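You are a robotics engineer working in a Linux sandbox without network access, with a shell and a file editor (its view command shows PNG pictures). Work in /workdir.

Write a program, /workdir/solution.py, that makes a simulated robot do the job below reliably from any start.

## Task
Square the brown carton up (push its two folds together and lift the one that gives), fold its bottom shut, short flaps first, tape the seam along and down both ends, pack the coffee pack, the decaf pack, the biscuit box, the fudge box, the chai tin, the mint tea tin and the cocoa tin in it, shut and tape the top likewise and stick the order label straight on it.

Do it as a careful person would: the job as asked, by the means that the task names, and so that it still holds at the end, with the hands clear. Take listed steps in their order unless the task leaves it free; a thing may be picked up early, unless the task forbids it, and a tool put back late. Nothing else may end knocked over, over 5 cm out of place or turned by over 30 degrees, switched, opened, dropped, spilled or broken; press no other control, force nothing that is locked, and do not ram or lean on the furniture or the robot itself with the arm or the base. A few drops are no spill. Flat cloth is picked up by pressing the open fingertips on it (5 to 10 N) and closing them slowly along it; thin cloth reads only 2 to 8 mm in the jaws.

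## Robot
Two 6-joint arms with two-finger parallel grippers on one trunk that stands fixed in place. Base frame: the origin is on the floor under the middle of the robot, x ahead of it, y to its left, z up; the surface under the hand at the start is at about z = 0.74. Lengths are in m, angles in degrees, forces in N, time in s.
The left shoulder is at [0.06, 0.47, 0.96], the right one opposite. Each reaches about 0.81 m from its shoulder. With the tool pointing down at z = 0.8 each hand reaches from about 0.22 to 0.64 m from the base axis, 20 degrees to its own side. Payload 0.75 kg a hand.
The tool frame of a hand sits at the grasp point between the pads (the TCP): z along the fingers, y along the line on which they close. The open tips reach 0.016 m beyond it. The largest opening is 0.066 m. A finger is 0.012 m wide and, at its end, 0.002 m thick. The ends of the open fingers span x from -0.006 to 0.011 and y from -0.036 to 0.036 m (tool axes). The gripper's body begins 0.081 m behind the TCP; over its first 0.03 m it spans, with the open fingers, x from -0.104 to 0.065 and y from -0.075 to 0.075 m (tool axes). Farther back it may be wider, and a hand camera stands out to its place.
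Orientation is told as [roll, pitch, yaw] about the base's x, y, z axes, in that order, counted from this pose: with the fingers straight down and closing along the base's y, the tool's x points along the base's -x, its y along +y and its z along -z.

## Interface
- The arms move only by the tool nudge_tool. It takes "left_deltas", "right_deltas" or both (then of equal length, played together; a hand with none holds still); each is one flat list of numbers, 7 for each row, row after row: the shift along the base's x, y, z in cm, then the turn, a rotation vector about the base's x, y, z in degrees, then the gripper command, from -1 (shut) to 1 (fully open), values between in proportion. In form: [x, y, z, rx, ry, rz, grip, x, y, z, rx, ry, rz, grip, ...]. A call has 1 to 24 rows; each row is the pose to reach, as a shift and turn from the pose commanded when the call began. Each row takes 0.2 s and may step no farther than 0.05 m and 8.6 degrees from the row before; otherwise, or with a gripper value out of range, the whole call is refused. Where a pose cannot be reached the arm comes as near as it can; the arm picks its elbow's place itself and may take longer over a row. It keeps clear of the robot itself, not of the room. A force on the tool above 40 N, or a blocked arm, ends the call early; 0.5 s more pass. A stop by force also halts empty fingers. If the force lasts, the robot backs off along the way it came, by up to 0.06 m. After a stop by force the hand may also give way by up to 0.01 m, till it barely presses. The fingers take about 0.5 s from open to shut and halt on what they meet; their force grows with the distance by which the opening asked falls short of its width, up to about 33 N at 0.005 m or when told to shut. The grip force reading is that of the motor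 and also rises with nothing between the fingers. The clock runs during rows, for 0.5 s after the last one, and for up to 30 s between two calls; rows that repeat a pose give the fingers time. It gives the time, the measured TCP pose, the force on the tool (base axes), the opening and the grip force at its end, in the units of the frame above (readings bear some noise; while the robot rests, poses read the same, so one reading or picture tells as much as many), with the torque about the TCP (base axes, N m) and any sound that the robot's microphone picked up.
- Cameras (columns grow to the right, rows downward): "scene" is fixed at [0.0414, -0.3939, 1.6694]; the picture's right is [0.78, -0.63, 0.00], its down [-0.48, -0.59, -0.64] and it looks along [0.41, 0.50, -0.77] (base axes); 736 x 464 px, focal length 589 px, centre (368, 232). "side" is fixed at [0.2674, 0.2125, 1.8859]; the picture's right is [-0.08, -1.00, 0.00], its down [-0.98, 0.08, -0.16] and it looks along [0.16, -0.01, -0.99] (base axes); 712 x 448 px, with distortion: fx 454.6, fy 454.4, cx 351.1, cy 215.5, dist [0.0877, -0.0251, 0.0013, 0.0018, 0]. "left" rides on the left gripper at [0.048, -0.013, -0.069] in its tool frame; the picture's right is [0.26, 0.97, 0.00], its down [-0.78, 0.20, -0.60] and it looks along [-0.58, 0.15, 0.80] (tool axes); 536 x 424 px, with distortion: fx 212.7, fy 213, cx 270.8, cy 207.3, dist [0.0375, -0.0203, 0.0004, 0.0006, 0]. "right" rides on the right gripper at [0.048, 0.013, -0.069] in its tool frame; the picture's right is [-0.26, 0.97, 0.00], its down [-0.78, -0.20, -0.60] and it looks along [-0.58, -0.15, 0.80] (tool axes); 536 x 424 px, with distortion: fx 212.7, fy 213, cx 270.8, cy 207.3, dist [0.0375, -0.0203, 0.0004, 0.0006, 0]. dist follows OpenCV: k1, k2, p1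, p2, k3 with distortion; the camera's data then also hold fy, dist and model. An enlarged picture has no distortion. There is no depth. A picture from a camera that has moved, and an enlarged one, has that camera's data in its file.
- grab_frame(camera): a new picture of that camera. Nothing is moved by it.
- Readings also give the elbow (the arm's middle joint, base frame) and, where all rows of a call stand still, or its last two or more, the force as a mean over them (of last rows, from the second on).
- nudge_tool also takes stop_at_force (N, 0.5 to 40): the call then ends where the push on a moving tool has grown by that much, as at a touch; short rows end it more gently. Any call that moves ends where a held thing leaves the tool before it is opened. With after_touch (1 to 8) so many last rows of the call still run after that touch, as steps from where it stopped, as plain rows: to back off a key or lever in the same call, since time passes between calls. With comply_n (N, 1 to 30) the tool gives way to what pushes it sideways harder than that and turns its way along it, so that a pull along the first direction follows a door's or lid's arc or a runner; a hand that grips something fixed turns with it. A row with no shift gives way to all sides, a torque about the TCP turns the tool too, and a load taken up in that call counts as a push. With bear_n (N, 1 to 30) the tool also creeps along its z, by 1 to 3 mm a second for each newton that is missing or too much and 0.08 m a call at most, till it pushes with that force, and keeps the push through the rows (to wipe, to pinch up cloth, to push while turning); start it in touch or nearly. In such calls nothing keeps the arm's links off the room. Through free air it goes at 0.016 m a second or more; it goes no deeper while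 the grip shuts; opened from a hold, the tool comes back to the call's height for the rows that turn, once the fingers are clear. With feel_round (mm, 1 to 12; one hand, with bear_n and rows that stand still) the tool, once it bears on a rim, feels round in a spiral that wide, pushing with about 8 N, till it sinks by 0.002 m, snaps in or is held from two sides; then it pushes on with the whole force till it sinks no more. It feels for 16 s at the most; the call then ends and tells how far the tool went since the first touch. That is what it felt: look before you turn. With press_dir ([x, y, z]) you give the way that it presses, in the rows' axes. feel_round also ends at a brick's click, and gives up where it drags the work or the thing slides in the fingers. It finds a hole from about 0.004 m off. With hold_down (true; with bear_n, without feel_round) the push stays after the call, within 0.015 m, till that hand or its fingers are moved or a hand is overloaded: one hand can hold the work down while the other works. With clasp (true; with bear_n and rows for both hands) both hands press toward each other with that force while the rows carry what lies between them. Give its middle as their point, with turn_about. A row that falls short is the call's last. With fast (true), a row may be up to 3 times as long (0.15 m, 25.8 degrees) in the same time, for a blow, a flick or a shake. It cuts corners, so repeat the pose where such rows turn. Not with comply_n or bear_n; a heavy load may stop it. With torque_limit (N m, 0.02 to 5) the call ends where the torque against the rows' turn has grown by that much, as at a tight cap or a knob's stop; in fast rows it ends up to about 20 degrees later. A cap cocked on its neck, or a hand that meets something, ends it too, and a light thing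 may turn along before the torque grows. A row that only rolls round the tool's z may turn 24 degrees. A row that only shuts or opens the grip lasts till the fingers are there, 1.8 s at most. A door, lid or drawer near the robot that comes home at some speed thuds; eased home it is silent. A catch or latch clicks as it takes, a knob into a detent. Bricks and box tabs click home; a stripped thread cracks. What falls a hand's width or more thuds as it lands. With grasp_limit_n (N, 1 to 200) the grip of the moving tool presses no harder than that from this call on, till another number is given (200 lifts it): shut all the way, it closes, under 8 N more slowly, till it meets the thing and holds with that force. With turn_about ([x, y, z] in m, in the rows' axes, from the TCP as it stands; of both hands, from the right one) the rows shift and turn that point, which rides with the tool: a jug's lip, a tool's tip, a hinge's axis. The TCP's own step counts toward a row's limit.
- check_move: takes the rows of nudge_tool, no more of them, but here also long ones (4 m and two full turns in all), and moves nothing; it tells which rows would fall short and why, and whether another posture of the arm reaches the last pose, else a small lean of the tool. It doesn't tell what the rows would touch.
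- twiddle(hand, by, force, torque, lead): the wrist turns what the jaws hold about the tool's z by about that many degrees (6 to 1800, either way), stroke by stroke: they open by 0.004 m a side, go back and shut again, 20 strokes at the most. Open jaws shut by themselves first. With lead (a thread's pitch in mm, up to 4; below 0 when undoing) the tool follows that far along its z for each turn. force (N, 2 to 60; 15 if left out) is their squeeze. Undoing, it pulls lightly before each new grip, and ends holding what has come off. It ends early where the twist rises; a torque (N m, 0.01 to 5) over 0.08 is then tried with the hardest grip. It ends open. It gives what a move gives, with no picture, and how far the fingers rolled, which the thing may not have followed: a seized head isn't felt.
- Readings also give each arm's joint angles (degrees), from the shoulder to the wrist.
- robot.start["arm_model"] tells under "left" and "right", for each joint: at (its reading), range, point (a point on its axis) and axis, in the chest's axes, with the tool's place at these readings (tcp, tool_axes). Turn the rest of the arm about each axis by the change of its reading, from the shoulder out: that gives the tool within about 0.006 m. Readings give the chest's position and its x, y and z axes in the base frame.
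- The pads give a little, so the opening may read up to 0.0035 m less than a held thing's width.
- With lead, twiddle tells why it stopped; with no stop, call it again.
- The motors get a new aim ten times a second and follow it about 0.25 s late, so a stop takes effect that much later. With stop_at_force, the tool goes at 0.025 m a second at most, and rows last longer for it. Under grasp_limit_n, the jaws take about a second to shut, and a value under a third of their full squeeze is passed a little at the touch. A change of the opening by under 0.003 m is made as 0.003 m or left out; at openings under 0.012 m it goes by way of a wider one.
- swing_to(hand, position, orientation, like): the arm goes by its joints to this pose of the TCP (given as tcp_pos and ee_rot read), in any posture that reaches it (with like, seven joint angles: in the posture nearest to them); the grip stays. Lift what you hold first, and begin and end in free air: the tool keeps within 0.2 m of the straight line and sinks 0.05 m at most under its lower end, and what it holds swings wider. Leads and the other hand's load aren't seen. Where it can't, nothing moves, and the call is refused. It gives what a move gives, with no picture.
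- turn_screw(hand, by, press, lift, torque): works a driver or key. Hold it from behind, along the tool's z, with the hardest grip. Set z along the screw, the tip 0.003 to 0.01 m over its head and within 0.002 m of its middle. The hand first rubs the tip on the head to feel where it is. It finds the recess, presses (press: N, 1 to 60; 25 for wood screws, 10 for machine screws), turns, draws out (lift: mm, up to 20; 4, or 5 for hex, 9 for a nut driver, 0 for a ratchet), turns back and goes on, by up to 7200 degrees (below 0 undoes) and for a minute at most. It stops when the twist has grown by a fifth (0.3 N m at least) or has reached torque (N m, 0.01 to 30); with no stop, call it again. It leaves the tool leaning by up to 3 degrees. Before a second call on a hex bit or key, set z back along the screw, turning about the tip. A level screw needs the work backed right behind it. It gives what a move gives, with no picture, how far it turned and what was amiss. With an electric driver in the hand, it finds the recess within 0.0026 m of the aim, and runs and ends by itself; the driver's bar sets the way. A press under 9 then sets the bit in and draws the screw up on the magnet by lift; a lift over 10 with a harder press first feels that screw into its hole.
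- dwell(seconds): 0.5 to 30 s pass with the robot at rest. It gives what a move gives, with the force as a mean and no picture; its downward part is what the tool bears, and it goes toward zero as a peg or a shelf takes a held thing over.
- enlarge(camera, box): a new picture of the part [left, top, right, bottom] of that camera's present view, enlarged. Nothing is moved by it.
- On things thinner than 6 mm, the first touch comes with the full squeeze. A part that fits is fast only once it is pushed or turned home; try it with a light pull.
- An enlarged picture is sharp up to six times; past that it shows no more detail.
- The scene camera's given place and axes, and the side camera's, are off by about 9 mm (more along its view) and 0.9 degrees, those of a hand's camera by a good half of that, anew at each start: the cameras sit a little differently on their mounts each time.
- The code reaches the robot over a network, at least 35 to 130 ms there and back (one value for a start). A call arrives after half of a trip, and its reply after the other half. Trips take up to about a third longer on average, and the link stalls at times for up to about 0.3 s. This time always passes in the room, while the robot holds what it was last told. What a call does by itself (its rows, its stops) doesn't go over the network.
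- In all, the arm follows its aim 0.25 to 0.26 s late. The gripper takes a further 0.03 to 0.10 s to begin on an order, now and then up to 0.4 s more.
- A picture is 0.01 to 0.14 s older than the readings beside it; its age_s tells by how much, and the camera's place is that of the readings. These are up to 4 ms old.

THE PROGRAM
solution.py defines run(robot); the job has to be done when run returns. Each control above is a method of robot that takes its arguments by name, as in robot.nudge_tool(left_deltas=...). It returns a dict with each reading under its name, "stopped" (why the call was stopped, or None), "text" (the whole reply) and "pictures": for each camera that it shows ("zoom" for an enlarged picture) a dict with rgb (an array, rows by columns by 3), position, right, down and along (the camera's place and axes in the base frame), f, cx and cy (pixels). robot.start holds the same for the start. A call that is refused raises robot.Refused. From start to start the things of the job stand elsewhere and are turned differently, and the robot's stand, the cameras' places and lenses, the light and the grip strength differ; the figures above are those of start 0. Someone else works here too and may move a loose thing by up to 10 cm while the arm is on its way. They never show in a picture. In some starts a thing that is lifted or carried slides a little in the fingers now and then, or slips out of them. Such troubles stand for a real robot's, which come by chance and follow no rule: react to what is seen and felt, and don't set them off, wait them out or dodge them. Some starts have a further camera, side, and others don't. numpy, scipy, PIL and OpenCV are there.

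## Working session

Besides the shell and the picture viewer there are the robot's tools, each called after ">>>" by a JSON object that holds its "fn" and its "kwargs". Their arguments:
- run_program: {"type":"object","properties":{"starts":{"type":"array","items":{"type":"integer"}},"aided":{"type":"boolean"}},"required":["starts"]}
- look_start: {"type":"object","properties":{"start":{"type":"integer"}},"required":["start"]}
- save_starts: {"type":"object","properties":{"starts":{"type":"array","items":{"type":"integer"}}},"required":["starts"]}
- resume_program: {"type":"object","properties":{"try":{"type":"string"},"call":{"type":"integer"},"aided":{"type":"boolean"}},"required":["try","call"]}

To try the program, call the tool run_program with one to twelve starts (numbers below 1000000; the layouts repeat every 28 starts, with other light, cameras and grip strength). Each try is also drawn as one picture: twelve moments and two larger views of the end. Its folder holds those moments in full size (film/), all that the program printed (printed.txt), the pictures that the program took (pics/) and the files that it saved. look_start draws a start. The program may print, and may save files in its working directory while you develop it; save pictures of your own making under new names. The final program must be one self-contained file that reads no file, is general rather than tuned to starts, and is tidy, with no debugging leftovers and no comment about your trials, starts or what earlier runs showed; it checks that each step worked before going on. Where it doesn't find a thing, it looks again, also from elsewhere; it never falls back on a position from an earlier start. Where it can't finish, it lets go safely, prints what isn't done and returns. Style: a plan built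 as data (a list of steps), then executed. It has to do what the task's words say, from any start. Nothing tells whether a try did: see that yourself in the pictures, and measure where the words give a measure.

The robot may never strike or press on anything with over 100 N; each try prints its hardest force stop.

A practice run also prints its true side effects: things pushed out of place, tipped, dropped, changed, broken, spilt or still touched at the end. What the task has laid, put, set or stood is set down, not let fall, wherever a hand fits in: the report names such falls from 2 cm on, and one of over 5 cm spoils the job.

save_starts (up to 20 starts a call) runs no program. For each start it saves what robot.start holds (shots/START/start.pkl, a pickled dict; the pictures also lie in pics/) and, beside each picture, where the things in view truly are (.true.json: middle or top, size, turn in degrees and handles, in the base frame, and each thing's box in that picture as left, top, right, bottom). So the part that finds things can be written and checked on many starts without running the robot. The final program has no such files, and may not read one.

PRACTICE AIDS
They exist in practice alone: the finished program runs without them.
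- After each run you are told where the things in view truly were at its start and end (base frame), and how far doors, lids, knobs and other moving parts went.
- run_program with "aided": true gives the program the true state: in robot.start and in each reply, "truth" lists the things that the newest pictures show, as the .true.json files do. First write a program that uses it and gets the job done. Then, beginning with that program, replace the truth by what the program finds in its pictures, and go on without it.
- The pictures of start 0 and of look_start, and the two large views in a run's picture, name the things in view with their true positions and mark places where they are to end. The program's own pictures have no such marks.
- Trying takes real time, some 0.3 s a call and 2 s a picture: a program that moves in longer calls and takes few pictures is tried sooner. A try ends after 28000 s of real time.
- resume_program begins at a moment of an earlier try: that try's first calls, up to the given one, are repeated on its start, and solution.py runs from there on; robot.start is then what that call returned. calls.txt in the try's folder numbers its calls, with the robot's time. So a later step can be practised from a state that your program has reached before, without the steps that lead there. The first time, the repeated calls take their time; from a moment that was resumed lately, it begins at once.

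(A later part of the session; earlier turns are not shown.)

```bash
cd /workdir; cat src/pack.py src/plan.py
```

```text
# ---------------------------------------------------------------- the job: packing

PACKING_YAW, FLOOR, WORK_RADIUS = -55, -0.0965, 0.165
# the goods' places in the carton, in three rows; they may lie a little farther out along their row
SLOTS = {"coffee pack": (-0.047, 0.058), "decaf pack": (0.058, 0.058), "biscuit box": (-0.045, -0.058), "fudge box": (0.055, -0.058),
         "chai tin": (0.064, -0.002), "mint tea tin": (0.0065, -0.002), "cocoa tin": (-0.051, -0.002)}


def way_down(pose):
    """The poses by which a hand comes to a good."""
    return [pose.back(0.08).shifted(0.025 * Z), pose.back(0.022).shifted(0.015 * Z), pose]


def pushed_round(item, end, side, angle):
    """A good's pose once a push on a long side, near an end, has turned it so far."""
    pivot = -end * X * (0.27 * norm(item.size[:2])) ** 2 / (item.size[0] / 2 - 0.011)
    return item.pose.turned(Z, -end * side * angle, item.pose @ pivot)


def way_round(item, end, side, angle, axes):
    """The poses by which shut fingers with these axes push a good round."""
    def hand(share, off=0.0, up=0.0):
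        pose = pushed_round(item, end, side, angle * share)
        off += 0.006 + max(0.0, 0.014 * side * pose.R[:, 1] @ axes[:, 2] / -axes[2, 2])
        return fingertip(pose @ (item.size * vec(end / 2, side / 2, 1) + vec(-0.011 * end, side * off, up - 0.014)), axes)
    return [hand(0, 0.01, 0.03).back(0.06), hand(0, 0.01, 0.025), hand(0, 0.01), *map(hand, np.linspace(0, 1, 5)), hand(1, 0.008, 0.02).back(0.05)]


def way_along(item, shift, axes):
    """The poses by which shut fingers with these axes draw a good along by its top."""
    hand = lambda share, up=0.0: fingertip(item.pose @ (Z * (item.size[2] + 0.002 + up)) + share * shift, axes)
    return [hand(0, 0.03).back(0.05), hand(0, 0.03), hand(0, 0.012), *map(hand, (0, 0, 0.5, 1)), hand(1, 0.03).back(0.03)]


def way_in(arm, top, item, grasp):
    """The best way of a good from above the carton into its slot, with its score; goods along a wall go in tilted."""
    (x, y), options = SLOTS[item.name], []
    column, row = round(x / 0.06), round(y / 0.06)
    for yaw, tilt, dx in product((0, 180), (20, 24, 26, 28) if row else (0,), {0.0, 0.006 * column}):
        slot = Pose((x + dx, y, FLOOR + 0.003), rot(Z, yaw)).turned(X, row * tilt, vec(0, y - row * item.size[1] / 2, FLOOR + 0.003))
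        hull = slot @ grasp @ HAND_HULL
        gaps = (vec(LENGTH, WIDTH) / 2 - np.abs(hull[:, :2])).min(1) + 0.005 * (HAND_HULL[:, 2] < -0.1)  # what comes later only brushes the flaps aside
        fit = gaps[hull[:, 2] < FLAP + 0.012].min()
        if fit > 0.005:
            low = top @ slot @ grasp
            above = [low.shifted(0.22 * Z).turned(np.cross(low.p - arm.shoulder, Z), turn) for turn in (0, 10, 20, 30)]
            way = [next((pose for pose in above if arm.slack(pose) > 5), above[-1]), low.shifted(0.11 * Z), low]
            options.append((less(ease(arm, way, enough=6), tilt / 15 - abs(dx) / 0.01 - min(fit, 0.014) / 0.0015), way))
    return max((option for option in options if option[0] is not None), key=lambda option: option[0], default=None)


def packing_carton():
    """The carton as it is to stand for packing."""
    carton = Carton()
    carton.lying = False
    carton.arrange(np.r_[SPOT, PACKING_YAW, 90, np.full(4, 90), np.zeros(4)])
    return carton


class Packer(Taper):
    """Moves the goods."""

    def picks(self, item, blocks, pose=None):
        """The free ways to take a good by its long sides: (score, (arm, the good's turn that the grasp is told in, grasp))."""
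        spare = 0.4 * (item.size[0] - item.size[1])
        for arm in self.arms:
            room = self.rig.clearance(arm, 0.064, blocks)
            for along, tilt, yaw in product({0.0, -spare, spare}, (0, -12, 12, -24, 24, -33, 33, -41, 41, -48, 48), range(0, 360, item.period)):
                turn, grasp = Pose(R=rot(Z, yaw)), fingertip(vec(along, 0, item.size[2] - 0.018), tool_axes(lean(tilt, 0), Y))
                way = way_down((pose or item.pose) @ turn @ grasp)
                score = ease(arm, way[::-1]) and room(way[0]) > 0.01 and ease(arm, way[:0:-1], room, 8)
                if score:
                    yield score - abs(along) / 0.01 - 2 * (tilt / 30) ** 2, (arm, turn, grasp)

    def nudges(self, item, blocks):
        """The free ways to draw or turn a good on the table, best so that it can then be gripped: (score, (arm, way, force, its pose then))."""
        arm = min(self.arms, key=lambda arm: norm(item.pose.p - arm.shoulder))
        room, out = self.rig.clearance(arm, 0, blocks), math.degrees(math.atan2(*(item.pose.p - arm.shoulder)[1::-1]))
        shifts = [-length * heading(out + aside) for length, aside in product((0.05, 0.09, 0.13), (0, 30, -30, 55, -55))]
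        moves = [(item.pose.shifted(shift), partial(way_along, item, shift), 2 * unit(shift) - 4 * Z, norm(shift) / 0.05) for shift in shifts]
        moves += [(pushed_round(item, *manner), partial(way_round, item, *manner), np.zeros(3), 3 + manner[2] / 30)
                  for manner in product((1, -1), (1, -1), (25, 40, 55, 70))]
        for pose, way_for, force, cost in moves:
            gap = gap_to(blocks[1:], np.vstack([item.pose.toward(pose, share) @ item.balls[:, :3] for share in (0.5, 0.75, 1)]))
            then = sorted(score for score, _ in self.picks(item, blocks, pose)) if gap > 0.03 else []
            gain = then[-1] + min(len(then), 12) / 2 if then else -60 * norm(pose.p - arm.shoulder)
            for tilt, roll in product((15, 25, 33, 41), (1, -1)) if then or (gap > 0.03 and force.any()) else []:
                way = way_for(tool_axes(lean(tilt, out), roll * heading(out + 90)))
                score = ease(arm, way) and ease(arm, way, room, 6)
                if score:
                    yield score + gain + min(gap, 0.06) / 0.005 - tilt / 8 - cost, (arm, way, force, pose)

    def plan_packing(self, item, carton):
        """The best pick that takes a good straight into a carton, if there is one."""
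        best = (-np.inf, None)
        for score, (arm, turn, grasp) in sorted(self.picks(item, self.obstacles(item, self.carton) + carton.bulk()), key=lambda pick: -pick[0]):
            way = score + 16 > best[0] and way_in(arm, carton.top, item, grasp)
            if way and score + way[0] > best[0]:
                best = (score + way[0], (arm, turn, grasp))
        return best[1]

    def lift(self, item, choose):
        """Takes a good up by the pick that `choose` gives; gives the arm that has it."""
        rig = self.rig

        def plan():
            arm, turn, grasp = pick = choose()
            self.stand_back(rig.other(arm))
            return {arm: way_down(item.pose @ turn @ grasp)[:2]}, pick

        arm, turn, grasp = self.approach(item, plan)
        way = way_down(item.pose @ turn @ grasp)
        rig.move(arm, way[1], way[2], speed=0.08)
        if not -0.008 < rig.grip(arm, 0, hold=9, grasp_limit_n=12) - item.size[1] < 0.007:
            raise Failed("the %s isn't between the fingers" % item.name)
        item.on_table = False
        arm.carry(item, grasp.inv())
        rig.push(arm, way[1], way[0], speed=0.1)
        return arm

    def nudge(self, item):
        """Draws or turns a good with a fingertip to where it can be gripped."""
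        rig = self.rig

        def plan():
            arm, way, force, pose = best_of(self.nudges(item, self.obstacles(item)), "reach the " + item.name)
            self.stand_back(rig.other(arm))
            return {arm: way[:2]}, (arm, [item.pose.inv() @ hand for hand in way], force, pose)

        arm, way, force, pose = self.approach(item, plan)
        way = [item.pose @ hand for hand in way]
        rig.grip(arm, 0, grasp_limit_n=200)
        rig.move(arm, way[1], way[2], speed=0.06)
        rig.push(arm, *way[3:], load=[force * Z] + [force] * (len(way) - 5) + [np.zeros(3)], speed=0.04)
        item.arrange(place_of(pose))
        self.find(item)

    def spare_place(self, arm, busy):
        """The hand's way to a free place, outside some circles, from where the good that it holds can be packed."""
        item, carton, blocks = arm.holds, self.carton, self.obstacles()[1:]
        room, came_from = self.rig.clearance(arm, 0.066, blocks), item.state
        busy = busy + [(SPOT, WORK_RADIUS + 0.06)] + [(carton.state[:2] + (0, y), 0.13) for y in (-0.3, 0.17) if carton.lying]
        spots = [vec(x, y, TABLE) for x in np.arange(0.29, 0.63, 0.025) for y in np.arange(-0.45, 0.56, 0.025)
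                 if all(norm(at - (x, y)) > radius for at, radius in busy)]
        cost = lambda spot: (norm(spot[:2] - came_from[:2]) - 5 * min(gap_to(blocks, [spot]), 0.09)
                             + 3 * max(0.55, min(norm((spot - other.shoulder)[:2]) for other in self.arms)))
        for spot in sorted(spots, key=cost)[:80]:
            for yaw in range(0, 360, 30):
                item.arrange([*spot[:2], yaw])
                way = way_down(item.pose @ arm.in_hand.inv())
                free = gap_to(blocks, item.pose @ item.balls[:, :3]) > 0.045 and ease(arm, way[::-1])
                if free and (ease(arm, way, room) or 0) > 7 and self.plan_packing(item, packing_carton()):
                    return way
        raise Failed("there is no place for the " + item.name)

    def put_aside(self, arm, *busy):
        way = self.spare_place(arm, list(busy))
        self.rig.travel({arm: way[:2]})
        self.rig.settle(arm)
        self.set_down(arm, way[2], 0.066)
        self.rig.move(arm, way[1], way[0], speed=0.12)

    def can_move(self, item, blocks):
        return any(self.picks(item, blocks)) or any(self.nudges(item, blocks))

    def fetch(self, item):
        """Brings a good to where it is out of the way and easier to pack from, or else the neighbour that hems it in."""
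        busy = []
        if not self.can_move(item, self.obstacles(item)):
            busy.append((item.state[:2], 0.25))
            near = sorted((other for other in self.goods.values() if other is not item and other.on_table and other.gap(item.state) < 0.2
                           and self.can_move(other, self.obstacles(other))), key=lambda other: other.gap(item.state))
            item = next((other for other in near if self.can_move(item, self.obstacles(item, other))), (near + [item])[0])
        if any(self.picks(item, self.obstacles(item))):
            self.put_aside(self.lift(item, lambda: best_of(self.picks(item, self.obstacles(item)), "take the " + item.name)), *busy)
        else:
            self.nudge(item)

    def in_the_way(self):
        """The goods that lie where the carton is to be worked on, or that no hand could get at once it stands there."""
        blocks = ROOM + packing_carton().bulk()
        return [item for item in self.goods.values() if item.gap(SPOT) < WORK_RADIUS or not self.can_move(item, blocks)]

    def make_room(self):
        for item in self.in_the_way():
            for _ in range(3):
                if item in self.in_the_way():
                    self.fetch(item)

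    def has_room(self):
        return not self.in_the_way()

    def make_way(self, name):
        """Parts the goods beside a slot of the middle row with the backs of the fingers, which will need that room."""
        rig, item = self.rig, self.goods[name]
        if round(SLOTS[name][1] / 0.06):
            return
        grasps = [fingertip(0.018 * Z, tool_axes(lean(tilt, 0), Y)) for tilt in range(-36, 37, 6)]
        ways = [(arm, way_in(arm, self.carton.top, item, grasp)) for arm, grasp in product(self.arms, grasps)]
        arm, (above, over, low) = best_of([(way[0] + 3 * arm.side, (arm, way[1])) for arm, way in ways if way], "reach into the carton")
        self.stand_back(rig.other(arm))
        rig.travel({arm: [above]}, grip=jaws(0.02))
        low = self.lower(arm, name, over, low)
        rig.grip(arm, 0.061, hold=4)
        rig.grip(arm, 0.05)
        rig.push(arm, low.shifted(0.03 * Z), over, above, speed=0.12)

    def lower(self, arm, name, above, low):
        """Lowers a hand to a good's slot in short steps; gives where it ends.

        If it meets something, it tries again a little aside: away from the walls, or lower down from the good's neighbour.
        """
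        rig, (column, row), aside = self.rig, np.round(np.array(SLOTS[name]) / 0.06), np.zeros(3)
        is_stuck = lambda: arm.pose.p[2] - arm.aim.p[2] > 0.007
        for across in (-row or 1, -2 * row or -1, 0):
            shift = 0.006 * self.carton.top.R @ aside
            rig.move(arm, above.shifted(shift), speed=0.12)
            rig.settle(arm)
            for height in (0.08, 0.06, 0.04, 0.02, 0):
                if height:
                    rig.move(arm, low.shifted(shift + height * Z), speed=0.1)
                if is_stuck() or not height:
                    rig.push(arm, low.shifted(shift + height * Z), hold=1)
                if is_stuck():
                    break
            else:
                return arm.aim
            aside = vec(-column, across, 0) if height > 0.03 else vec(column, 0 if row else 0.7 * across, 0)
        if arm.pose.p[2] - low.p[2] > 0.04:
            raise Failed("the hand doesn't get down to the place for the " + name)
        return arm.aim

    def pack(self, name):
        rig, item, carton = self.rig, self.goods[name], self.carton

        def choose():
            for _ in range(4):
                pick = self.plan_packing(item, carton)
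                if pick:
                    return pick
                self.fetch(item)
            raise Failed("there is no way to pack the " + name)

        arm = self.lift(item, choose)
        way = way_in(arm, carton.top, item, arm.in_hand.inv())[1]
        rig.travel({arm: way[:1]})
        if not self.confirm(carton, [rig.look(rig.other(arm))]):
            raise Failed("the carton has moved")
        low = self.lower(arm, name, *way[1:])
        upright = (low @ arm.in_hand).R[:, 2]
        self.set_down(arm, low, 0.066 if upright[2] < 0.99 else item.size[1] + 0.008)
        item.on_table = False
        rig.push(arm, low.shifted(0.022 * upright), way[1], way[0], speed=0.12)

    def sees_inside(self, item):
        """Looks down into the carton for a good."""
        floor = self.carton.top @ Pose(FLOOR * Z)
        for arm in self.arms:
            for x, y, z in ((0, 0.01, 0.34), (-0.05, 0.04, 0.33), (0.03, 0.07, 0.33)):
                pose = self.rig.vantage(arm, floor.p, [floor.p + vec(x, y * arm.side, z)])
                if pose:
                    self.rig.travel({arm: [pose, pose]}, grip=1)
                    views = [self.rig.look(arm)]
                    for area in (around(floor @ (*SLOTS[item.name], 0), 0.02), around(floor.p, 0.11)):
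                        place, fit = search(views, item, area)
                        if fit > 0.4 and np.all(np.abs(floor.inv() @ vec(*place[:2], TABLE))[:2] < (LENGTH / 2 - 0.01, WIDTH / 2 - 0.01)):
                            return True
            self.stand_back(arm)
        return False

    def is_packed(self, name):
        """Looks for a good where it was left, in the carton or on the table, and if it isn't seen there, in the other place."""
        item = self.goods[name]
        here, there = (self.seek, self.sees_inside) if item.on_table else (self.sees_inside, self.seek)
        if not here(item) and there(item):
            item.on_table = not item.on_table
        return not item.on_table
# ---------------------------------------------------------------- the plan


class Job(Labeller):
    def let_go(self):
        """Draws the hands back from whatever they are at, and sets down what they still hold."""
        rig = self.rig
        for arm in self.arms:
            if arm.holds and arm.holds is not self.label and rig.grip(arm, 0, hold=9) < 0.01:
                arm.holds.on_table = arm.holds.has_fallen = True
                arm.holds.arrange(place_of(arm.pose @ arm.in_hand))
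                arm.carry()
            if not arm.holds:
                rig.grip(arm, max(0.04, arm.opening), grasp_limit_n=200)
            room, pose = rig.clearance(arm, arm.opening), arm.aim
            ways = [[pose.back(0.05).shifted(0.03 * Z)], [pose.shifted(0.06 * Z)], [pose.back(0.04)], [pose.shifted(0.1 * Z), pose.shifted(0.2 * Z)],
                    [pose.shifted(0.025 * X + 0.01 * Z), pose.shifted(0.03 * X + 0.08 * Z)]]
            way = max((way for way in ways if ease(arm, way)), default=[pose],
                      key=lambda way: min(room(way[-1]), 0.02) + min(room(pose.toward(way[0], 0.5)), 0.01))
            rig.move(arm, *way, speed=0.1)
        for arm in self.arms:
            if arm.holds in self.goods.values():
                self.put_aside(arm)
        if not self.gun.on_table:
            self.put_gun()

    def recover(self):
        self.let_go()
        if self.gun.has_fallen:
            self.seek(self.gun)
        if self.carton.pose:
            self.watch()
        if self.gun.has_fallen and self.gun.gap(SPOT) < WORK_RADIUS:
            self.put_gun()


SHUT_AND_TAPE = [(Job.fold_long,), (Job.take_gun,), (Job.tape,), (Job.put_gun,)]
GUN_BACK = ("see that the gun is back in its place", [(Job.put_gun,)], (Job.is_gun_back,))
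# stages: what is to be done, the steps that do it, and the check that tells whether it is
PLAN = [
    ("find the things", [(Job.survey,)], (Job.are_found,)),
    ("make room for the carton", [(Job.make_room,)], (Job.has_room,)),
    ("square the carton up", [(Job.free_folds,), (Job.square,)], (Job.is_square,)),
    ("stand it up", [(Job.stand_up,)], (Job.is_standing,)),
    ("fold the bottom's short flaps", [(Job.shift, 90, 0.02), (Job.fold_short, 150, (45, 0))], (Job.are_folded, SHORT, 70)),
    ("shut and tape the bottom", [(Job.shift, -18, 0.02), *SHUT_AND_TAPE], (Job.is_taped,)),
    GUN_BACK,
    ("turn the carton over", [(Job.turn_over,)], (Job.is_open_side_up,)),
    *[("pack the " + name, [(Job.watch,), (Job.shift, PACKING_YAW, 0.003), (Job.make_way, name), (Job.pack, name)], (Job.is_packed, name))
      for name in SLOTS],
    ("fold the top's short flaps", [(Job.watch,), (Job.shift, -68, 0.003), (Job.fold_short, 122, (32, 8))], (Job.are_folded, SHORT, 55)),
    ("fold a long flap over them", [(Job.trap_short,)], (Job.are_folded, LONG[:1], 25)),
    ("shut and tape the top", [(Job.shift, -18, 0.003), *SHUT_AND_TAPE], (Job.is_taped,)),
    ("take the label", [(Job.take_label,)], (Job.has_label,)),
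    ("stick it on", [(Job.lay_label,), (Job.smooth_label,)], (Job.is_labelled,)),
    GUN_BACK,
]
TRIES, PATIENCE = 5, 450  # how often a stage is tried, and for how many seconds each time


def do_stage(job, name, steps, check):
    """Does a stage's steps till its check is passed; after a mishap, the check tells whether they are still needed."""
    call = lambda step, *arguments: step(job, *arguments)
    for job.attempt in range(TRIES):
        job.rig.allow(PATIENCE)
        try:
            if job.attempt:
                job.recover()
                if call(*check):
                    return True
            for step in steps:
                call(*step)
            if call(*check):
                return True
            print("%s: it didn't work" % name)
        except Exception as trouble:
            print("%s: %s" % (name, trouble))
    return False


def run(robot):
    job = Job(robot)
    for done, stage in enumerate(PLAN):
        if not do_stage(job, *stage):
            print("Not done: " + "; ".join(name for name, _, _ in PLAN[done:]))
            job.rig.allow(PATIENCE)
            try:
                job.let_go()
            except Exception as trouble:
                print("letting go: %s" % trouble)
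            return
    print("Done.")
```

```bash
cd /workdir; cat src/rig.py src/dev.py src/opts.py; cat off.py lay.py; cat /tmp/m.py
```

```text
# ---------------------------------------------------------------- moving

ROW_TIME, MOST_ROWS, ROW_LIMIT = 0.2, 24, vec(0.049, 8.5)
JOINT_SWEEP = vec(1, 1, 1, 0.6, 0.6, 0.55)  # how much each joint moves the hand, by comparison
EASY_RANGE = np.array([[-90, 110], [-60, 62], [50, 160], [-165, 165], [15, 118], [-168, 168]], float)


class Failed(Exception):
    """A step can't be done."""


class Overload(Failed):
    """A move was stopped by force; it has the rows that are left, {arm: [(pose, grip, force), ...]}."""

    def __init__(self, why, rows):
        super().__init__(why)
        self.rows = rows


class Rig:
    """Moves the two arms along paths of absolute poses."""

    def __init__(self, robot, obstacles):
        self.robot, self.obstacles = robot, obstacles
        self.left, self.right = Arm("left", robot.start), Arm("right", robot.start)
        self.arms = [self.left, self.right]
        self.reply, self.sounds, self.deadline = robot.start, [], math.inf

    def take(self, reply):
        """Takes in the readings and sounds of a reply; fails if the call was cut short."""
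        self.reply = reply
        self.sounds += [sound for line in reply["text"].splitlines() if line.startswith("heard:") for sound in line[6:].replace(",", " ").split()]
        for arm in self.arms:
            arm.read(reply)
        short = np.array(re.findall(r"short by ([\d.]+) m and ([\d.]+) degrees", reply["text"]), float).reshape(-1, 2)
        stopped = reply.get("stopped") or ("a pose was out of reach" if np.any(short > (0.012, 4)) else None)
        if stopped:
            for arm in self.arms:
                arm.aim, arm.sent, arm.sense, arm.load = arm.pose, arm.told, np.zeros(6), np.zeros(3)
            raise Failed(stopped)

    def allow(self, seconds):
        """Sets how long the arms may go on with what comes next."""
        self.deadline = self.reply["time"] + seconds

    def other(self, arm):
        return self.arms[arm is self.left]

    def wait(self, seconds):
        self.take(self.robot.dwell(seconds=seconds))

    def play(self, rows, touching=(), **options):
        """Plays {arm: [(pose, grip, force), ...]}, all of one length."""
        orders = {}
        for arm, own in rows.items():
            q, orders[arm] = arm.posture(arm.aim if arm in touching else arm.pose, arm.joints), [arm.sent]
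            for pose, _, force in own:
                order, q = arm.order(pose, force, q)
                orders[arm].append(order)
        steps = []
        for k in range(len(own)):
            n = math.ceil(max((np.array(o[k].gap(o[k + 1])) / ROW_LIMIT).max() for o in orders.values()) + 1e-9)
            steps += [(k, (i + 1) / n) for i in range(n)]
        size = math.ceil(len(steps) / math.ceil(len(steps) / MOST_ROWS))
        for first in range(0, len(steps), size):
            args = dict(options)
            for arm, own in rows.items():
                numbers = args[arm.name + "_deltas"] = []
                for k, share in steps[first:first + size]:
                    order = orders[arm][k].toward(orders[arm][k + 1], share)
                    numbers += map(float, [*(100 * (order.p - arm.sent.p)), *turn_of(order.R @ arm.sent.R.T), own[k][1]])
                arm.sent, (arm.aim, arm.grip, arm.load) = order, own[k]
            try:
                self.take(self.robot.nudge_tool(**args))
            except Failed as stop:
                row = re.search(r"row (\d+).*force on the tool", str(stop))
                if not row:
                    raise
                k = steps[first + max(int(row[1]) - 2, 0)][0]
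                raise Overload(str(stop), {arm: own[k:] for arm, own in rows.items()})
        for arm in rows:
            if arm not in touching:
                arm.learn_sag()

    def follow(self, paths, speed=0.2, spin=40.0, grips=None, loads=None, hold=0, tries=3, **options):
        """Moves arms in step through {arm: [pose, ...]}, at so many m/s and degrees/s at most.

        `grips` and `loads` give an arm's gripper command and the force with which it is to push, for all of its poses or for each.
        The joints' friction adds to the force that is read, so a push that is stopped by force goes on more gently.
        """
        rows = {arm: [] for arm in paths}
        legs = max(len(p) for p in paths.values())
        filled = lambda first, rest: [first] + list(rest) + [rest[-1]] * (legs - len(rest))
        way = {arm: filled(arm.aim, p) for arm, p in paths.items()}
        load = {arm: filled(arm.load, np.atleast_2d((loads or {}).get(arm, np.zeros(3)))) for arm in paths}
        for k in range(legs):
            gaps = np.array([[*way[arm][k].gap(way[arm][k + 1]), norm(load[arm][k + 1] - load[arm][k])] for arm in paths])
            n = max(1, math.ceil((gaps / vec(speed, spin, 15.0)).max() / ROW_TIME - 1e-6))
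            for arm in paths:
                grip = np.broadcast_to((grips or {}).get(arm, arm.grip), legs)[k]
                rows[arm] += [(way[arm][k].toward(way[arm][k + 1], t), grip, (1 - t) * load[arm][k] + t * load[arm][k + 1])
                              for t in np.arange(1, n + 1) / n]
        for r in rows.values():
            r += [r[-1]] * hold
        pushing = {arm: [(arm.aim, arm.grip, arm.load)] for arm in self.arms if arm.load.any()}
        try:
            self.play(rows, **options)
        except Overload as stop:
            if tries == 1 or not any(own[0][2].any() for own in stop.rows.values()):
                raise
            poses, grips, forces = ({arm: [row[k] for row in own] for arm, own in {**pushing, **stop.rows}.items()} for k in range(3))
            self.follow(poses, min(speed, 0.06), spin, grips, {arm: 0.85 * np.array(own) for arm, own in forces.items()},
                        tries=tries - 1, **{**options, "touching": list(poses)})

    def move(self, arm, *poses, grip=None, load=None, **options):
        self.follow({arm: poses}, grips={} if grip is None else {arm: grip}, loads={} if load is None else {arm: load}, **options)

    def push(self, arm, *poses, speed=0.05, **options):
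        """A move in touch with something."""
        self.move(arm, *poses, speed=speed, touching=[arm], **options)

    def settle(self, *arms, within=0.0015):
        """Trims free arms onto their aims."""
        for _ in range(3):
            off = [arm for arm in arms if norm(arm.aim.p - arm.pose.p) > within]
            if off:
                self.follow({arm: [arm.aim] for arm in off})

    def grip(self, arm, width, hold=3, **options):
        """Opens or shuts the jaws where they are; gives the opening that they reach."""
        self.push(arm, arm.aim, grip=jaws(width), load=arm.load, hold=hold, **options)
        return arm.opening

    def clearance(self, arm, opening, blocks=None):
        """A function that gives the free room round an arm at some joint angles, or at a pose.

        That is for the bare arm among some blocks, or else for the arm and its load among all there is.
        """
        other = self.other(arm)
        others, radii = (np.zeros((0, 3)), np.zeros(0)) if blocks else other.balls(other.joints + other.offsets, other.opening)
        at, axes, half = (np.array(part) for part in zip(*[(pose.p, pose.R, np.array(size) / 2) for pose, size in blocks or self.obstacles()]))

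        def room(q):
            points, own = arm.balls(arm.postures(q)[0][0] if isinstance(q, Pose) else q, opening, not blocks)
            beyond = np.abs((points - at[:, None]) @ axes) - half[:, None]
            apart = np.linalg.norm(np.maximum(beyond, 0), axis=2) + np.minimum(beyond.max(2), 0)
            between = np.linalg.norm(points - others[:, None], axis=2) - radii[:, None] - 0.01
            return (np.vstack([apart, between]) - own).min()
        return room

    def route(self, arm, pose, opening, margin=0.025):
        """Joint angles along a free way to a pose, straight in the joint angles but for a detour or two; nothing if there is none."""
        room = self.clearance(arm, opening)
        first, last = arm.posture(arm.aim, arm.joints) + arm.offsets, arm.postures(pose)[0][0]
        ends = [(q, room(q) - 0.002) for q in (first, last)]
        steps = lambda a, b, size: np.linspace(a, b, 1 + math.ceil(np.abs((b - a) * JOINT_SWEEP).max() / size + 1e-6))[1:]
        needed = lambda q: min(margin, *[spare + 0.0008 * max(0, np.abs((q - end) * JOINT_SWEEP).max() - 3) for end, spare in ends])
        free = lambda a, b: all(room(q) > needed(q) for size in (12, 2.5) for q in steps(a, b, size))
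        is_open = lambda q: (arm.chain(q)[1] - arm.shoulder) @ heading(-arm.side * q[0]) > 0.14 and room(q) > margin
        length = lambda way: np.linalg.norm(np.diff(way, axis=0) * JOINT_SWEEP, axis=1).sum()
        dice = np.random.default_rng(0)
        detour = lambda t, spread: np.clip(first + t * (last - first) + dice.normal(0, spread, 6) * vec(1, 1, 1, 1.3, 1.3, 2), *EASY_RANGE.T)
        ways = [[first, last]] + sorted(([first, detour(dice.random(), dice.uniform(5, 30)), last] for _ in range(300)), key=length)
        ways += sorted(([first, detour(0.1, 20), detour(0.9, 20), last] for _ in range(600)), key=length)
        for way in ways:
            if all(map(is_open, way[1:-1])) and all(free(a, b) for a, b in zip(way, way[1:])):
                return np.vstack([first] + [steps(a, b, 1) for a, b in zip(way, way[1:])])
        return None

    def travel(self, paths, grip=None, speed=0.22, spin=40.0):
        """Takes arms clear of everything to the first poses of {arm: [pose, ...]}, and straight on through the others.

        The grip is for empty hands.
        """
        if self.reply["time"] > self.deadline:
            raise Failed("it takes too long")
        opening = lambda arm: max(arm.opening, 0.033 * (1 + (-1 if grip is None else grip)))
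        ways = {arm: self.route(arm, path[0], opening(arm)) for arm, path in paths.items()}
        blocked = [arm for arm in ways if ways[arm] is None]
        if len(blocked) == len(ways):
            raise Failed("the %s hand has no free way" % blocked[0].name)
        ways = {arm: paced(arm, way, 0.9 * ROW_TIME * vec(speed, spin)) for arm, way in ways.items() if arm not in blocked}
        if blocked or (len(ways) == 2 and meet(ways)):
            for arm in sorted(paths, key=lambda arm: arm in blocked):
                self.travel({arm: paths[arm]}, grip, speed, spin)
        else:
            self.follow({arm: [arm.chain(q)[2] for q in way[:-1]] + list(paths[arm]) for arm, way in ways.items()},
                        speed, spin, {arm: grip for arm in ways if grip is not None and not arm.holds})

    def vantage(self, arm, target, eyes):
        """The handiest pose that has an arm's camera look at a target from one of some places, the first ones by choice."""
        room, options = self.clearance(arm, 0.066), []
        for rank, eye in enumerate(eyes):
            for roll in range(0, 360, 20):
                axes = tool_axes(target - eye, heading(roll)) @ rot(Y, 12)
                pose = Pose(eye - axes @ vec(0.048, -0.013 * arm.side, -0.069), axes)
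                q, slack = arm.postures(pose)[0][0], arm.slack(pose)
                if slack > 3:
                    options.append((25 * rank + norm((q - arm.joints) * JOINT_SWEEP) / 2 - 2 * min(slack, 15), pose))
        for _, pose in sorted(options, key=lambda option: option[0]):
            if room(pose) > 0.03:
                return pose
        return None

    def look(self, arm):
        view = View(self.robot.grab_frame(camera=arm.name)["pictures"][arm.name], arm)
        if arm.grey is not None:
            view.balance(arm.grey)
            view.clear = arm.clear
        return view


def gap_to(blocks, points):
    """How near some points come to some blocks."""
    return min(np.linalg.norm(np.maximum(np.abs(pose.inv() @ np.array(points)) - np.array(size) / 2, 0), axis=1).min() for pose, size in blocks)


def paced(arm, way, most):
    """Thins out the joint angles of a way, so that each step moves and turns the tool by about so much."""
    poses = [arm.chain(q)[2] for q in way]
    sizes = np.maximum([(np.array(a.gap(b)) / most).max() for a, b in zip(poses, poses[1:])], np.abs(np.diff(way, axis=0)).max(1) / 12)
    done = np.r_[0, np.cumsum(sizes)]
    return np.column_stack([np.interp(np.linspace(0, done[-1], math.ceil(done[-1] + 1e-6) + 1)[1:], done, joint) for joint in way.T])


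def meet(ways):
    """Whether two arms come near each other when they go their ways in step."""
    for k in range(max(map(len, ways.values()))):
        (a, ra), (b, rb) = (arm.balls(way[min(k, len(way) - 1)], 0.066) for arm, way in ways.items())
        if (np.linalg.norm(a[:, None] - b, axis=2) - ra[:, None] - rb).min() < 0.03:
            return True
    return False
# ================================================================ DEV
import time, pickle, builtins, os, glob, traceback
from PIL import Image
np.set_printoptions(precision=4, suppress=True, linewidth=200)
_log = open('log.txt', 'w')
def print(*a, **k):
    builtins.print(*a, **k, file=_log); _log.flush()
def ints(v): return '(' + ','.join(str(int(round(float(x)))) for x in v) + ')'
class Quit(BaseException): pass
D = dict(truth={}, n=0, job=None, verbose=False)
def now(): return D['job'].rig.reply.get('time', -1)
def st(tag='', who='lr'):
    s = '   %s t=%.1f' % (tag, now())
    for a in D['job'].arms:
        if a.name[0] in who: s += ' | %s p%s e%s r%.1f F%s o%.1f' % (a.name[0], ints(1000*a.pose.p), ints(1000*(a.pose.p - a.aim.p)), a.pose.gap(a.aim)[1], ints(a.force), 1000*a.opening)
    print(s)
class Spy:
    def __init__(self, robot): self.robot, self.start, self.Refused = robot, robot.start, robot.Refused
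    def __getattr__(self, k): return getattr(self.robot, k)
    def grab_frame(self, camera):
        r = self.robot.grab_frame(camera=camera); D['truth'] = {t['name']: t for t in r.get('truth') or []}; D.setdefault('all', {}).update(D['truth']); D['shot'] = r
        return r
def snap(cam='scene', name=None, at=None, size=0.45):
    robot = D['job'].rig.robot; r = robot.grab_frame(cam); p = r['pictures'][cam]
    if at is not None:
        v = View(p); c = v.project(at)[0]; h = size / 2 * v.K[0, 0] / norm(v.pose.p - at); H, W = v.rgb.shape[:2]
        p = robot.enlarge(camera=cam, box=[int(b) for b in (max(0, c[0] - h * 1.5), max(0, c[1] - h), min(W, c[0] + h * 1.5), min(H, c[1] + h))])['pictures']['zoom']
    Image.fromarray(p['rgb']).save('%s.png' % (name or 's%04d' % now()))
def true_box(T=None):
    from scipy.optimize import least_squares
    T={k.replace('brown carton ',''):t for k,t in (T or D['truth']).items() if 'pivot' in t}
    if len(T)<2: return None
    phi=[t['now'] if k!='back wall' else 180-t['now'] for k,t in T.items() if 'wall' in k]
    def model(phi):
        c,s=math.cos(math.radians(phi)),math.sin(math.radians(phi)); u=vec(-c,s,0); n=vec(s,c,0); m={}
        for e,sg in (('bottom',-1),('top',1)):
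            m['front %s flap'%e]=(-0.085*u+vec(0,-0.00175,0.051*sg),-sg*X); m['back %s flap'%e]=(0.085*u+vec(0,0.00175,0.051*sg),sg*X)
< truncated lines 270-315 >
...rged(n):
    T={}
    for t in D['recent'][-n:]: T.update(t)
    return T
wrapm(Eyes,'watch',lambda j,r,*a:(print('   watch t=%.0f m%.2f q%.2f n%d'%(now(),D['m'],D['q'],len(r)),box_line(merged(len(a) or 2))),keep(r,'watch')))
def _conf(j,r,t,views):
    if t is j.carton:
        if not r or D['verbose']: print('   confirm',r,'m%.2f'%D['m'],ints(D['moved'][:3]*vec(1000,1000,1)),box_line(merged(len(views))))
    else: print('   confirm',r,'q%.2f'%D['q'],thing_line(t))
    keep(views,'confirm')
wrapm(Eyes,'confirm',_conf)
wrapm(Eyes,'pick_out',lambda j,r,t,v,a:(print('   pick_out',r,'q%.2f'%D.get('q',0),thing_line(t)),len(v)<5 and keep(v,'pick')))
wrapm(Eyes,'survey',lambda j,r:print('   ',*[thing_line(t) for t in j.things],box_line(D['all'])))
def gun_line(job):
    t=D['truth'].get('red tape gun'); h=job.held; h.arrange(h.state); P=h.pose@Pose((0,0,0.029))
    return 'gun %s %s '%(ints(1000*h.state[:3]),np.round(h.state[3:],1))+(t and 'err %s yaw %.1f tilt %.1f'%(ints(1000*job.carton.top.R.T@(P.p-t['centre'])),wrap(math.degrees(math.atan2(P.R[1,0],P.R[0,0]))-t['yaw']),math.degrees(math.acos(P.R[2,2]))-t['tilt']) or '')
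wrapm(Taper,'tape',lambda j,r,*a:D.update(taping=0),lambda j,*a:D.update(taping=1))
def _cg(j,r):
    q=_refine(D['views'],j.held,(0.01,0.001,0.005,1.5,8,2)); print('   check t=%.0f q%.2f'%(now(),q),gun_line(j)); keep(D['views'],'gun')
wrapm(Taper,'check_gun',_cg)
def roller_line(j):
    R,T=j.right,j.carton.top; P=T.inv()@R.pose@R.in_hand
    return 'roller %s tilt %.1f skew %.1f pitch %.0f F%s load %.1f o%.1f left %s'%(ints(1000*(P@j.gun.contact)),math.degrees(P.R[2,2]),math.degrees(P.R[0,2]),math.degrees(math.asin(-P.R[2,0])),ints(T.R.T@R.felt()),norm(R.load),1000*R.opening,ints(1000*(j.left.pose.p-j.left.aim.p)))
_take = Rig.take
def _take2(self, reply):
    extra = [l for l in reply['text'].split('\n') if not l.startswith(('time:', 'left_', 'right_', 'chest')) and 'joints allow' not in l and 'stops so far' not in l and l!='heard: rip']
    if extra: print('  >> t=%.1f' % reply.get('time', -1), ' / '.join(extra)[:170])
    _take(self, reply)
    if D['verbose']>1: st()
    if D.get('taping') and (D['verbose'] or 'snap' in reply['text']): print('     t=%.1f'%now(),roller_line(D['job']),'rip' if 'rip' in reply['text'] else '')
Rig.take = _take2
def flat(v):
    return ('Pose',v.p,v.R) if isinstance(v,Pose) else v
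def unflat(v):
    return Pose(v[1],v[2]) if isinstance(v,tuple) and len(v)==3 and isinstance(v[0],str) and v[0]=='Pose' else v
def plain(o): return {k:flat(v) for k,v in vars(o).items() if isinstance(v,(Pose,np.ndarray,int,float,bool,str,type(None),np.floating,np.bool_))}
def save(job,where):
    d=dict(where=where,job=plain(job),arms=[plain(a) for a in job.arms],things=[plain(t) for t in job.things],carton=plain(job.carton),truth=D.get('all'),held=job.held.state if job.right.holds is job.gun else None,holds=[a.holds and a.holds.name for a in job.arms])
    pickle.dump(d,open('/workdir/states/%s_%07.1f.pkl'%(os.getpid(),now()),'wb'))
def restore(job):
    t=job.rig.robot.start['time']; best=None
    if t<1: return (0,0)
    for f in sorted(glob.glob('/workdir/states/*.pkl'),key=os.path.getmtime):
        dt=t-float(f.split('_')[-1][:-4])
        if -25<dt<25:
            d=pickle.load(open(f,'rb')); e=sum(np.abs(s['joints']-a.joints).sum() for s,a in zip(d['arms'],job.arms))+0.02*abs(dt)
            if best is None or e<=best[0]+0.01: best=(e,d)
    print('resume',best and (round(best[0],2),best[1]['where']))
    d=best[1]; D['all']=d['truth'] or {}
    for o,s in zip([job,job.carton,*job.arms,*job.things],[d['job'],d['carton'],*d['arms'],*d['things']]): vars(o).update({k:unflat(v) for k,v in s.items() if o not in job.things or k in ('state','pose','on_table')})
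    job.carton.arrange(job.carton.state)
    for a in job.arms: a.read(job.rig.reply)
    for a,n in zip(job.arms,d.get('holds',[None,None])): a.carry(n and next(t for t in job.things if t.name==n),a.in_hand)
    if job.gun_home is None: job.gun_home=job.gun.state
    if d.get('held') is not None: job.held=HeldGun(job.gun,job.right); job.held.arrange(d['held'])
    return d['where']
def good_line(job,t):
    tr=D['truth'].get(t.name); T=job.carton.top; b=true_box(); T=T.shifted(b[0].p-job.carton.pose.p) if b else T
    return tr and 'at%s yaw %d tilt %d'%(ints(1000*(T.inv()@vec(*tr['centre']))),wrap(tr['yaw']-job.carton.state[2],t.period),tr['tilt'])
_search=search
def search(*a):
    D['search']=r=_search(*a); D['views']=a[0]; return r
wrapm(Packer,'sees_inside',lambda j,r,t:(print('   inside',r,'fit %.2f'%D['search'][1],good_line(j,t)),keep(D['views'],'packed')))
wrapm(Packer,'nudge',lambda j,r,t:print('   turned t=%.0f'%now(),ints(t.state*vec(1000,1000,1))),lambda j,t:print('   turn',t.name,ints(t.state*vec(1000,1000,1))))
wrapm(Packer,'lift',lambda j,a,t,c:print('   lifted %s t=%.0f %s g%s z%s o%.1f'%(t.name,now(),a.name,ints(1000*a.in_hand.inv().p),ints(100*a.in_hand.inv().R[:,2]),1000*a.opening)))
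wrapm(Packer,'spare_place',lambda j,r,a,b:print('   spare place',a.holds.name,ints(a.holds.state*vec(1000,1000,1))))
wrapm(Eyes,'set_down',lambda j,r,a,*b,**k:st('set down',a.name[0]))
_share=taped_share
def taped_share(views,*a):
    r=_share(views,*a); print('   taped share %.2f'%r); keep(views,'tape'); return r
def label_line(job):
    tr=D['truth'].get('order label'); return tr and 'label at%s yaw %.1f tilt %d'%(ints(1000*(job.carton.top.inv()@vec(*tr['centre']))),wrap(tr['yaw']+90-job.carton.state[2],180),tr['tilt'])
wrapm(Labeller,'is_labelled',lambda j,r:print('   labelled',r,label_line(j),box_line()))
wrapm(Labeller,'has_label',lambda j,r:print('   has label',r,'q%.2f'%D['q']))
_play=Rig.play
def _play2(self,rows,touching=(),**o):
    n=D.get('trace')
    if not n or not touching or not D.get('trace_on',lambda:True)(): return _play(self,rows,touching,**o)
    for k in range(0,len(next(iter(rows.values()))),n):
        _play(self,{a:r[k:k+n] for a,r in rows.items()},touching,**o); self.robot.grab_frame('scene'); b=true_box()
        s='   t=%.1f'%now()
        for a in touching: s+=' %s tip%s e%s F%s'%(a.name[0],ints(1000*(a.pose@vec(0.0025,0,0.016))),ints(1000*(a.pose.p-a.aim.p)),ints(a.felt()))
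        print(s,b and 'box%s x%s phi%.0f %s'%(ints(1000*b[0].p),ints(100*b[0].R[:,0]),b[1],' '.join('%s%s=%d'%(k[0],k[-1],v) for k,v in b[2].items() if abs(v)>2)))
        if D.get('snaps'): snap('scene',None,D['job'].carton.pose.p,0.4)
Rig.play=_play2
def _push_line(self,r,*a,**k):
    if D.get('tips') and D['step']==D['tips']: print('     t=%.1f'%now(),*['%s%s F%s'%(a.name[0],ints(1000*(a.pose@vec(0.0025,-0.033*(a.opening>0.03),0.016))),ints(a.felt())) for a in self.arms],'%.1f'%(1000*norm(self.left.pose@vec(0.0025,0,0.016)-self.right.pose@vec(0.0025,-0.033,0.016))))
wrapm(Rig,'follow',_push_line)
wrapm(Job,'recover',lambda j,r:(D.update(recovered=True),print('   recovered t=%.0f'%now())))
def run(robot):
    job=D['job']=Job(Spy(robot)); first=restore(job); t0=time.time(); first=globals().get('FIRST') or first
    def failed(e):
        st('FAILED'); snap('scene',None,job.carton.pose.p if job.carton.pose else vec(0.4,0,0.8),0.6); job.carton.pose and print('   ',box_line())
        if 'views' in D: keep(D['views'],'fail')
        D['fails']=D.get('fails',0)+1
        if D['fails']>MOST_FAILS: print('quit:',e); raise Quit()
    def logged(i,j,step,check=False):
        def f(job,*a):
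            if D.get('skip',0)>j and not check: return
            D['skip']=0; D['step']=(i,j)
            if STOP and (i,j)>=STOP: save(job,(i,j)); print('STEP %d.%d stop t=%.1f'%(i,j,now())); snap('scene','end',job.carton.pose.p); raise Quit()
            save(job,(i,j))
            if not check: print('STEP %d.%d %s %s t=%.1f'%(i,j,step.__name__,a[0] if a else '',now()))
            try: r=step(job,*a)
            except Failed as e: failed(e); raise
            except Exception: print(traceback.format_exc()); raise
            if check and not r:
                print('STEP %d.%d check false t=%.1f'%(i,j,now()))
                if not D.get('recovered'): failed('check')
            D['recovered']=False
            return r
        return f
    try:
        D['skip']=first[1]
        if 'experiment' in globals(): return experiment(job)
        for i,(name,steps,check) in enumerate(PLAN):
            own=lambda j,s,c=False:(logged(i,j,getattr(Job,s[0].__name__),c),*s[1:])
            if i>=first[0] and not do_stage(job,name,[own(j,s) for j,s in enumerate(steps)],own(len(steps),check,True)): print('NOT DONE',name); job.let_go(); break
        else:
            print('ALL DONE t=%.0f real %.0f'%(now(),time.time()-t0)); save(job,(len(PLAN),0)); snap('scene','end',job.carton.pose.p)
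    except Quit: pass
    except Exception: print(traceback.format_exc())
_play5=Rig.play
def _play6(self,rows,touching=(),**o):
    name=D.get('good'); job=D['job']; a=next(iter(rows))
    if not name or len(rows)>1 or not any(norm((r[0].p-job.carton.pose.p)[:2])<0.12 and r[0].p[2]<0.95 for r in rows[a]): return _play5(self,rows,touching,**o)
    for k in range(0,len(rows[a]),2):
        _play5(self,{a:rows[a][k:k+2]},touching or [a],**o); self.robot.grab_frame(a.name); T=job.carton.top.inv()
        print('   t=%.1f tcp%s e%s o%.0f F%s'%(now(),ints(1000*(T@a.pose.p)),ints(1000*T.R@(a.pose.p-a.aim.p)),1000*a.opening,ints(T.R@a.felt())),good_line(job,job.goods[name]))
Rig.play=_play6
STOP=None; MOST_FAILS=6; D["verbose"]=0
def _turn_line(self,r,*a,**k):
    job=D['job']
    if D.get('step')==(7,0) and k.get('touching') and len(k['touching'])==2:
        self.robot.grab_frame('scene'); T=dict(D['truth']); b=true_box(T)
        if not b or D.get('rolled') or max(a.aim.p[2] for a in self.arms)>0.94:
            views=[self.look(a) for a in self.arms]; T.update(merged(2)); b=true_box(T); D['truth']=T; keep(views,'turn')
        if b:
            z=job.carton.pose.R.T@b[0].R[:,2]
            print('   turn t=%.1f angle %.0f low %.0f'%(now(),math.degrees(math.atan2(z[0],-z[2]))%360,1000*(b[0].p[2]-TABLE)),*['%s%s'%(a.name[0],ints(1000*(b[0].inv()@(a.pose@vec(0.0025,0,0.016))))) for a in self.arms])
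wrapm(Rig,'follow',_turn_line)
wrapm(Folder,'tilt_between',lambda j,r,v:print('   turn t=%.1f seen %d'%(now(),180+r)))
wrapm(Labeller,'size_up_label',lambda j,r:print('   sized q%.2f'%D['q'],thing_line(j.label),'z%.0f'%(1000*(j.label.pose.p[2]-TABLE))))
wrapm(Labeller,'take_label',lambda j,r:st('took label','r'))
wrapm(Folder,'handy_place',lambda j,r:print('   handy',ints(j.carton.state[:3]*vec(1000,1000,1)),'->',ints(r[:3]*vec(1000,1000,1)),ints(j.spare_at_folds())))
wrapm(Taper,'drag_gun',lambda j,r:print('   dragged t=%.0f'%now(),ints(j.gun.state*vec(1000,1000,1)),thing_line(j.gun)),lambda j:print('   drag from',ints(j.gun.state*vec(1000,1000,1))))
def _inside(j,tag):
    T={}
    for c in ('left','right'): j.rig.robot.grab_frame(c); T.update(D['truth'])
    D['truth']=T; print('   '+tag,*['%s %s'%(n[:4],good_line(j,t)) for n,t in j.goods.items() if not t.on_table and good_line(j,t)])
wrapm(Packer,'make_way',lambda j,r,n:abs(SLOTS[n][1])<0.03 and _inside(j,'parted'))
wrapm(Packer,'lower',lambda j,r,a,n,ab,low:st('lowered %s aside%s'%(n[:4],ints(1000*j.carton.top.R.T@(r.p-low.p))),a.name[0]))
import sys,pickle,json,glob,os,types,time
exec(''.join(open(f'/workdir/src/{n}.py').read()+'\n' for n in 'core see calib rig job fold tape pack label plan'.split() if os.path.exists(f'/workdir/src/{n}.py')))
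from PIL import Image
np.set_printoptions(precision=4, suppress=True, linewidth=200)
def ints(v): return '(' + ','.join(str(int(round(float(x)))) for x in v) + ')'
start=pickle.load(open('/workdir/shots/0/start.pkl','rb'))
job=Job(types.SimpleNamespace(start=start)); L,R=job.arms; rig=job.rig; carton=job.carton
def load(f):
    d=pickle.load(open(f,'rb')); V=[]
    for s in d['views']:
        v=View.__new__(View); v.rgb=cv2.imdecode(s['jpg'],1); v.pose=Pose(*s['pose']); v.K,v.dist=s['K'],s['dist']; v.size=np.array(v.rgb.shape[1::-1]); v.masks={}
        v.clear=np.unpackbits(s['clear'])[:v.size.prod()].reshape(v.size[::-1])>0; v.balance(s['grey']); v.arm=L if s['arm']=='left' else R; v.hand=Pose(*s['tool']); V.append(v)
    carton.lying=d['carton'][1]
    if d['carton'][0] is not None: carton.arrange(d['carton'][0])
    for t in job.things:
        if d['things'][t.name] is not None and len(d['things'][t.name])==3: t.arrange(d['things'][t.name])
    return V,d
def draw(v,*things,gain=1.3):
    im=np.clip(v.rgb*float(gain),0,255).astype(np.uint8)
    for t in things:
        for p in t.pieces:
            for _,E in p.parts:
                for a,b,*_ in E:
                    P=p.pose@np.linspace(a,b,6)
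                    if ((v.pose.inv()@P)[:,2]>0.01).all(): cv2.polylines(im,[np.int32((v.project(P)-0.5)*16)],False,(0,255,255),1,cv2.LINE_AA,4)
    return im
def sheet(ims,cols=3,scale=1.0):
    ims=list(ims); ims+=[ims[0]*0]*(-len(ims)%cols)
    Image.fromarray(cv2.resize(np.vstack([np.hstack(ims[i:i+cols]) for i in range(0,len(ims),cols)]),None,fx=scale,fy=scale,interpolation=cv2.INTER_AREA)).save('/workdir/v/a.png')
def why(arm,pose):
    (q,_),span=arm.postures(pose); hull=pose@HAND_HULL
    v={'lo%d'%np.argmin(q-JOINT_RANGE[:,0]):(q-JOINT_RANGE[:,0]).min(),'hi%d'%np.argmin(JOINT_RANGE[:,1]-q):(JOINT_RANGE[:,1]-q).min(),'sing':q[4]-8,'span':(UPPER_ARM+FOREARM-0.003-span)/0.003,'beam':np.maximum(hull[:,0]-BEAM_FRONT,hull[:,2]-BEAM_TOP).min()/0.003}
    k=min(v,key=v.get); return '%s:%d'%(k,v[k])
from off import *
LAY={}
for n in range(28):
    T={}
    for f in glob.glob(f'/workdir/shots/{n}/pics/*.true.json'):
        d=json.load(open(f))
        for t in (d if isinstance(d,list) else d.get('things',d)): T[t['name']]=t
    LAY[n]=T
def setup(n):
    T=LAY[n]; i=T.get('brown carton inside'); 
    if 'brown carton' in T: c=T['brown carton']; p=vec(*c['centre'][:2]); yaw=c['yaw']+90
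    else: yaw=i['yaw']+90; p=vec(*i['top'][:2])+0.045*heading(yaw)[:2]
    carton.lying=True; carton.arrange(np.r_[p,yaw,FLAT,np.zeros(8)])
    for t in job.things:
        t.on_table=True
        tr=next((v for k,v in T.items() if k.endswith(t.name)),None)
        if tr: t.arrange([*tr['centre'][:2],tr['yaw']+(90 if t is job.label else 0)])
        else: t.state=t.pose=None
    job.gun_home=job.gun.state
GUNS=pickle.load(open('/workdir/guns.pkl','rb')); GUNS.update({24:[0.414,-0.476,10],25:[0.464,-0.526,10],26:[0.414,-0.576,10],27:[0.464,-0.426,10]})
_setup=setup
def setup(n):
    _setup(n); job.gun.arrange(GUNS[n]); job.gun_home=job.gun.state
from PIL import Image, ImageDraw
import sys
d=sys.argv[1]; fs=sys.argv[2:]
W=4; ims=[Image.open(f'{d}/{f}.png').convert('RGB').resize((402,318)) for f in fs]
S=Image.new('RGB',(402*W,318*((len(ims)+W-1)//W)))
for i,(im,f) in enumerate(zip(ims,fs)):
    ImageDraw.Draw(im).text((4,4),f,fill=(255,255,0)); S.paste(im,(402*(i%W),318*(i//W)))
S.save('/workdir/v/a.png')
```

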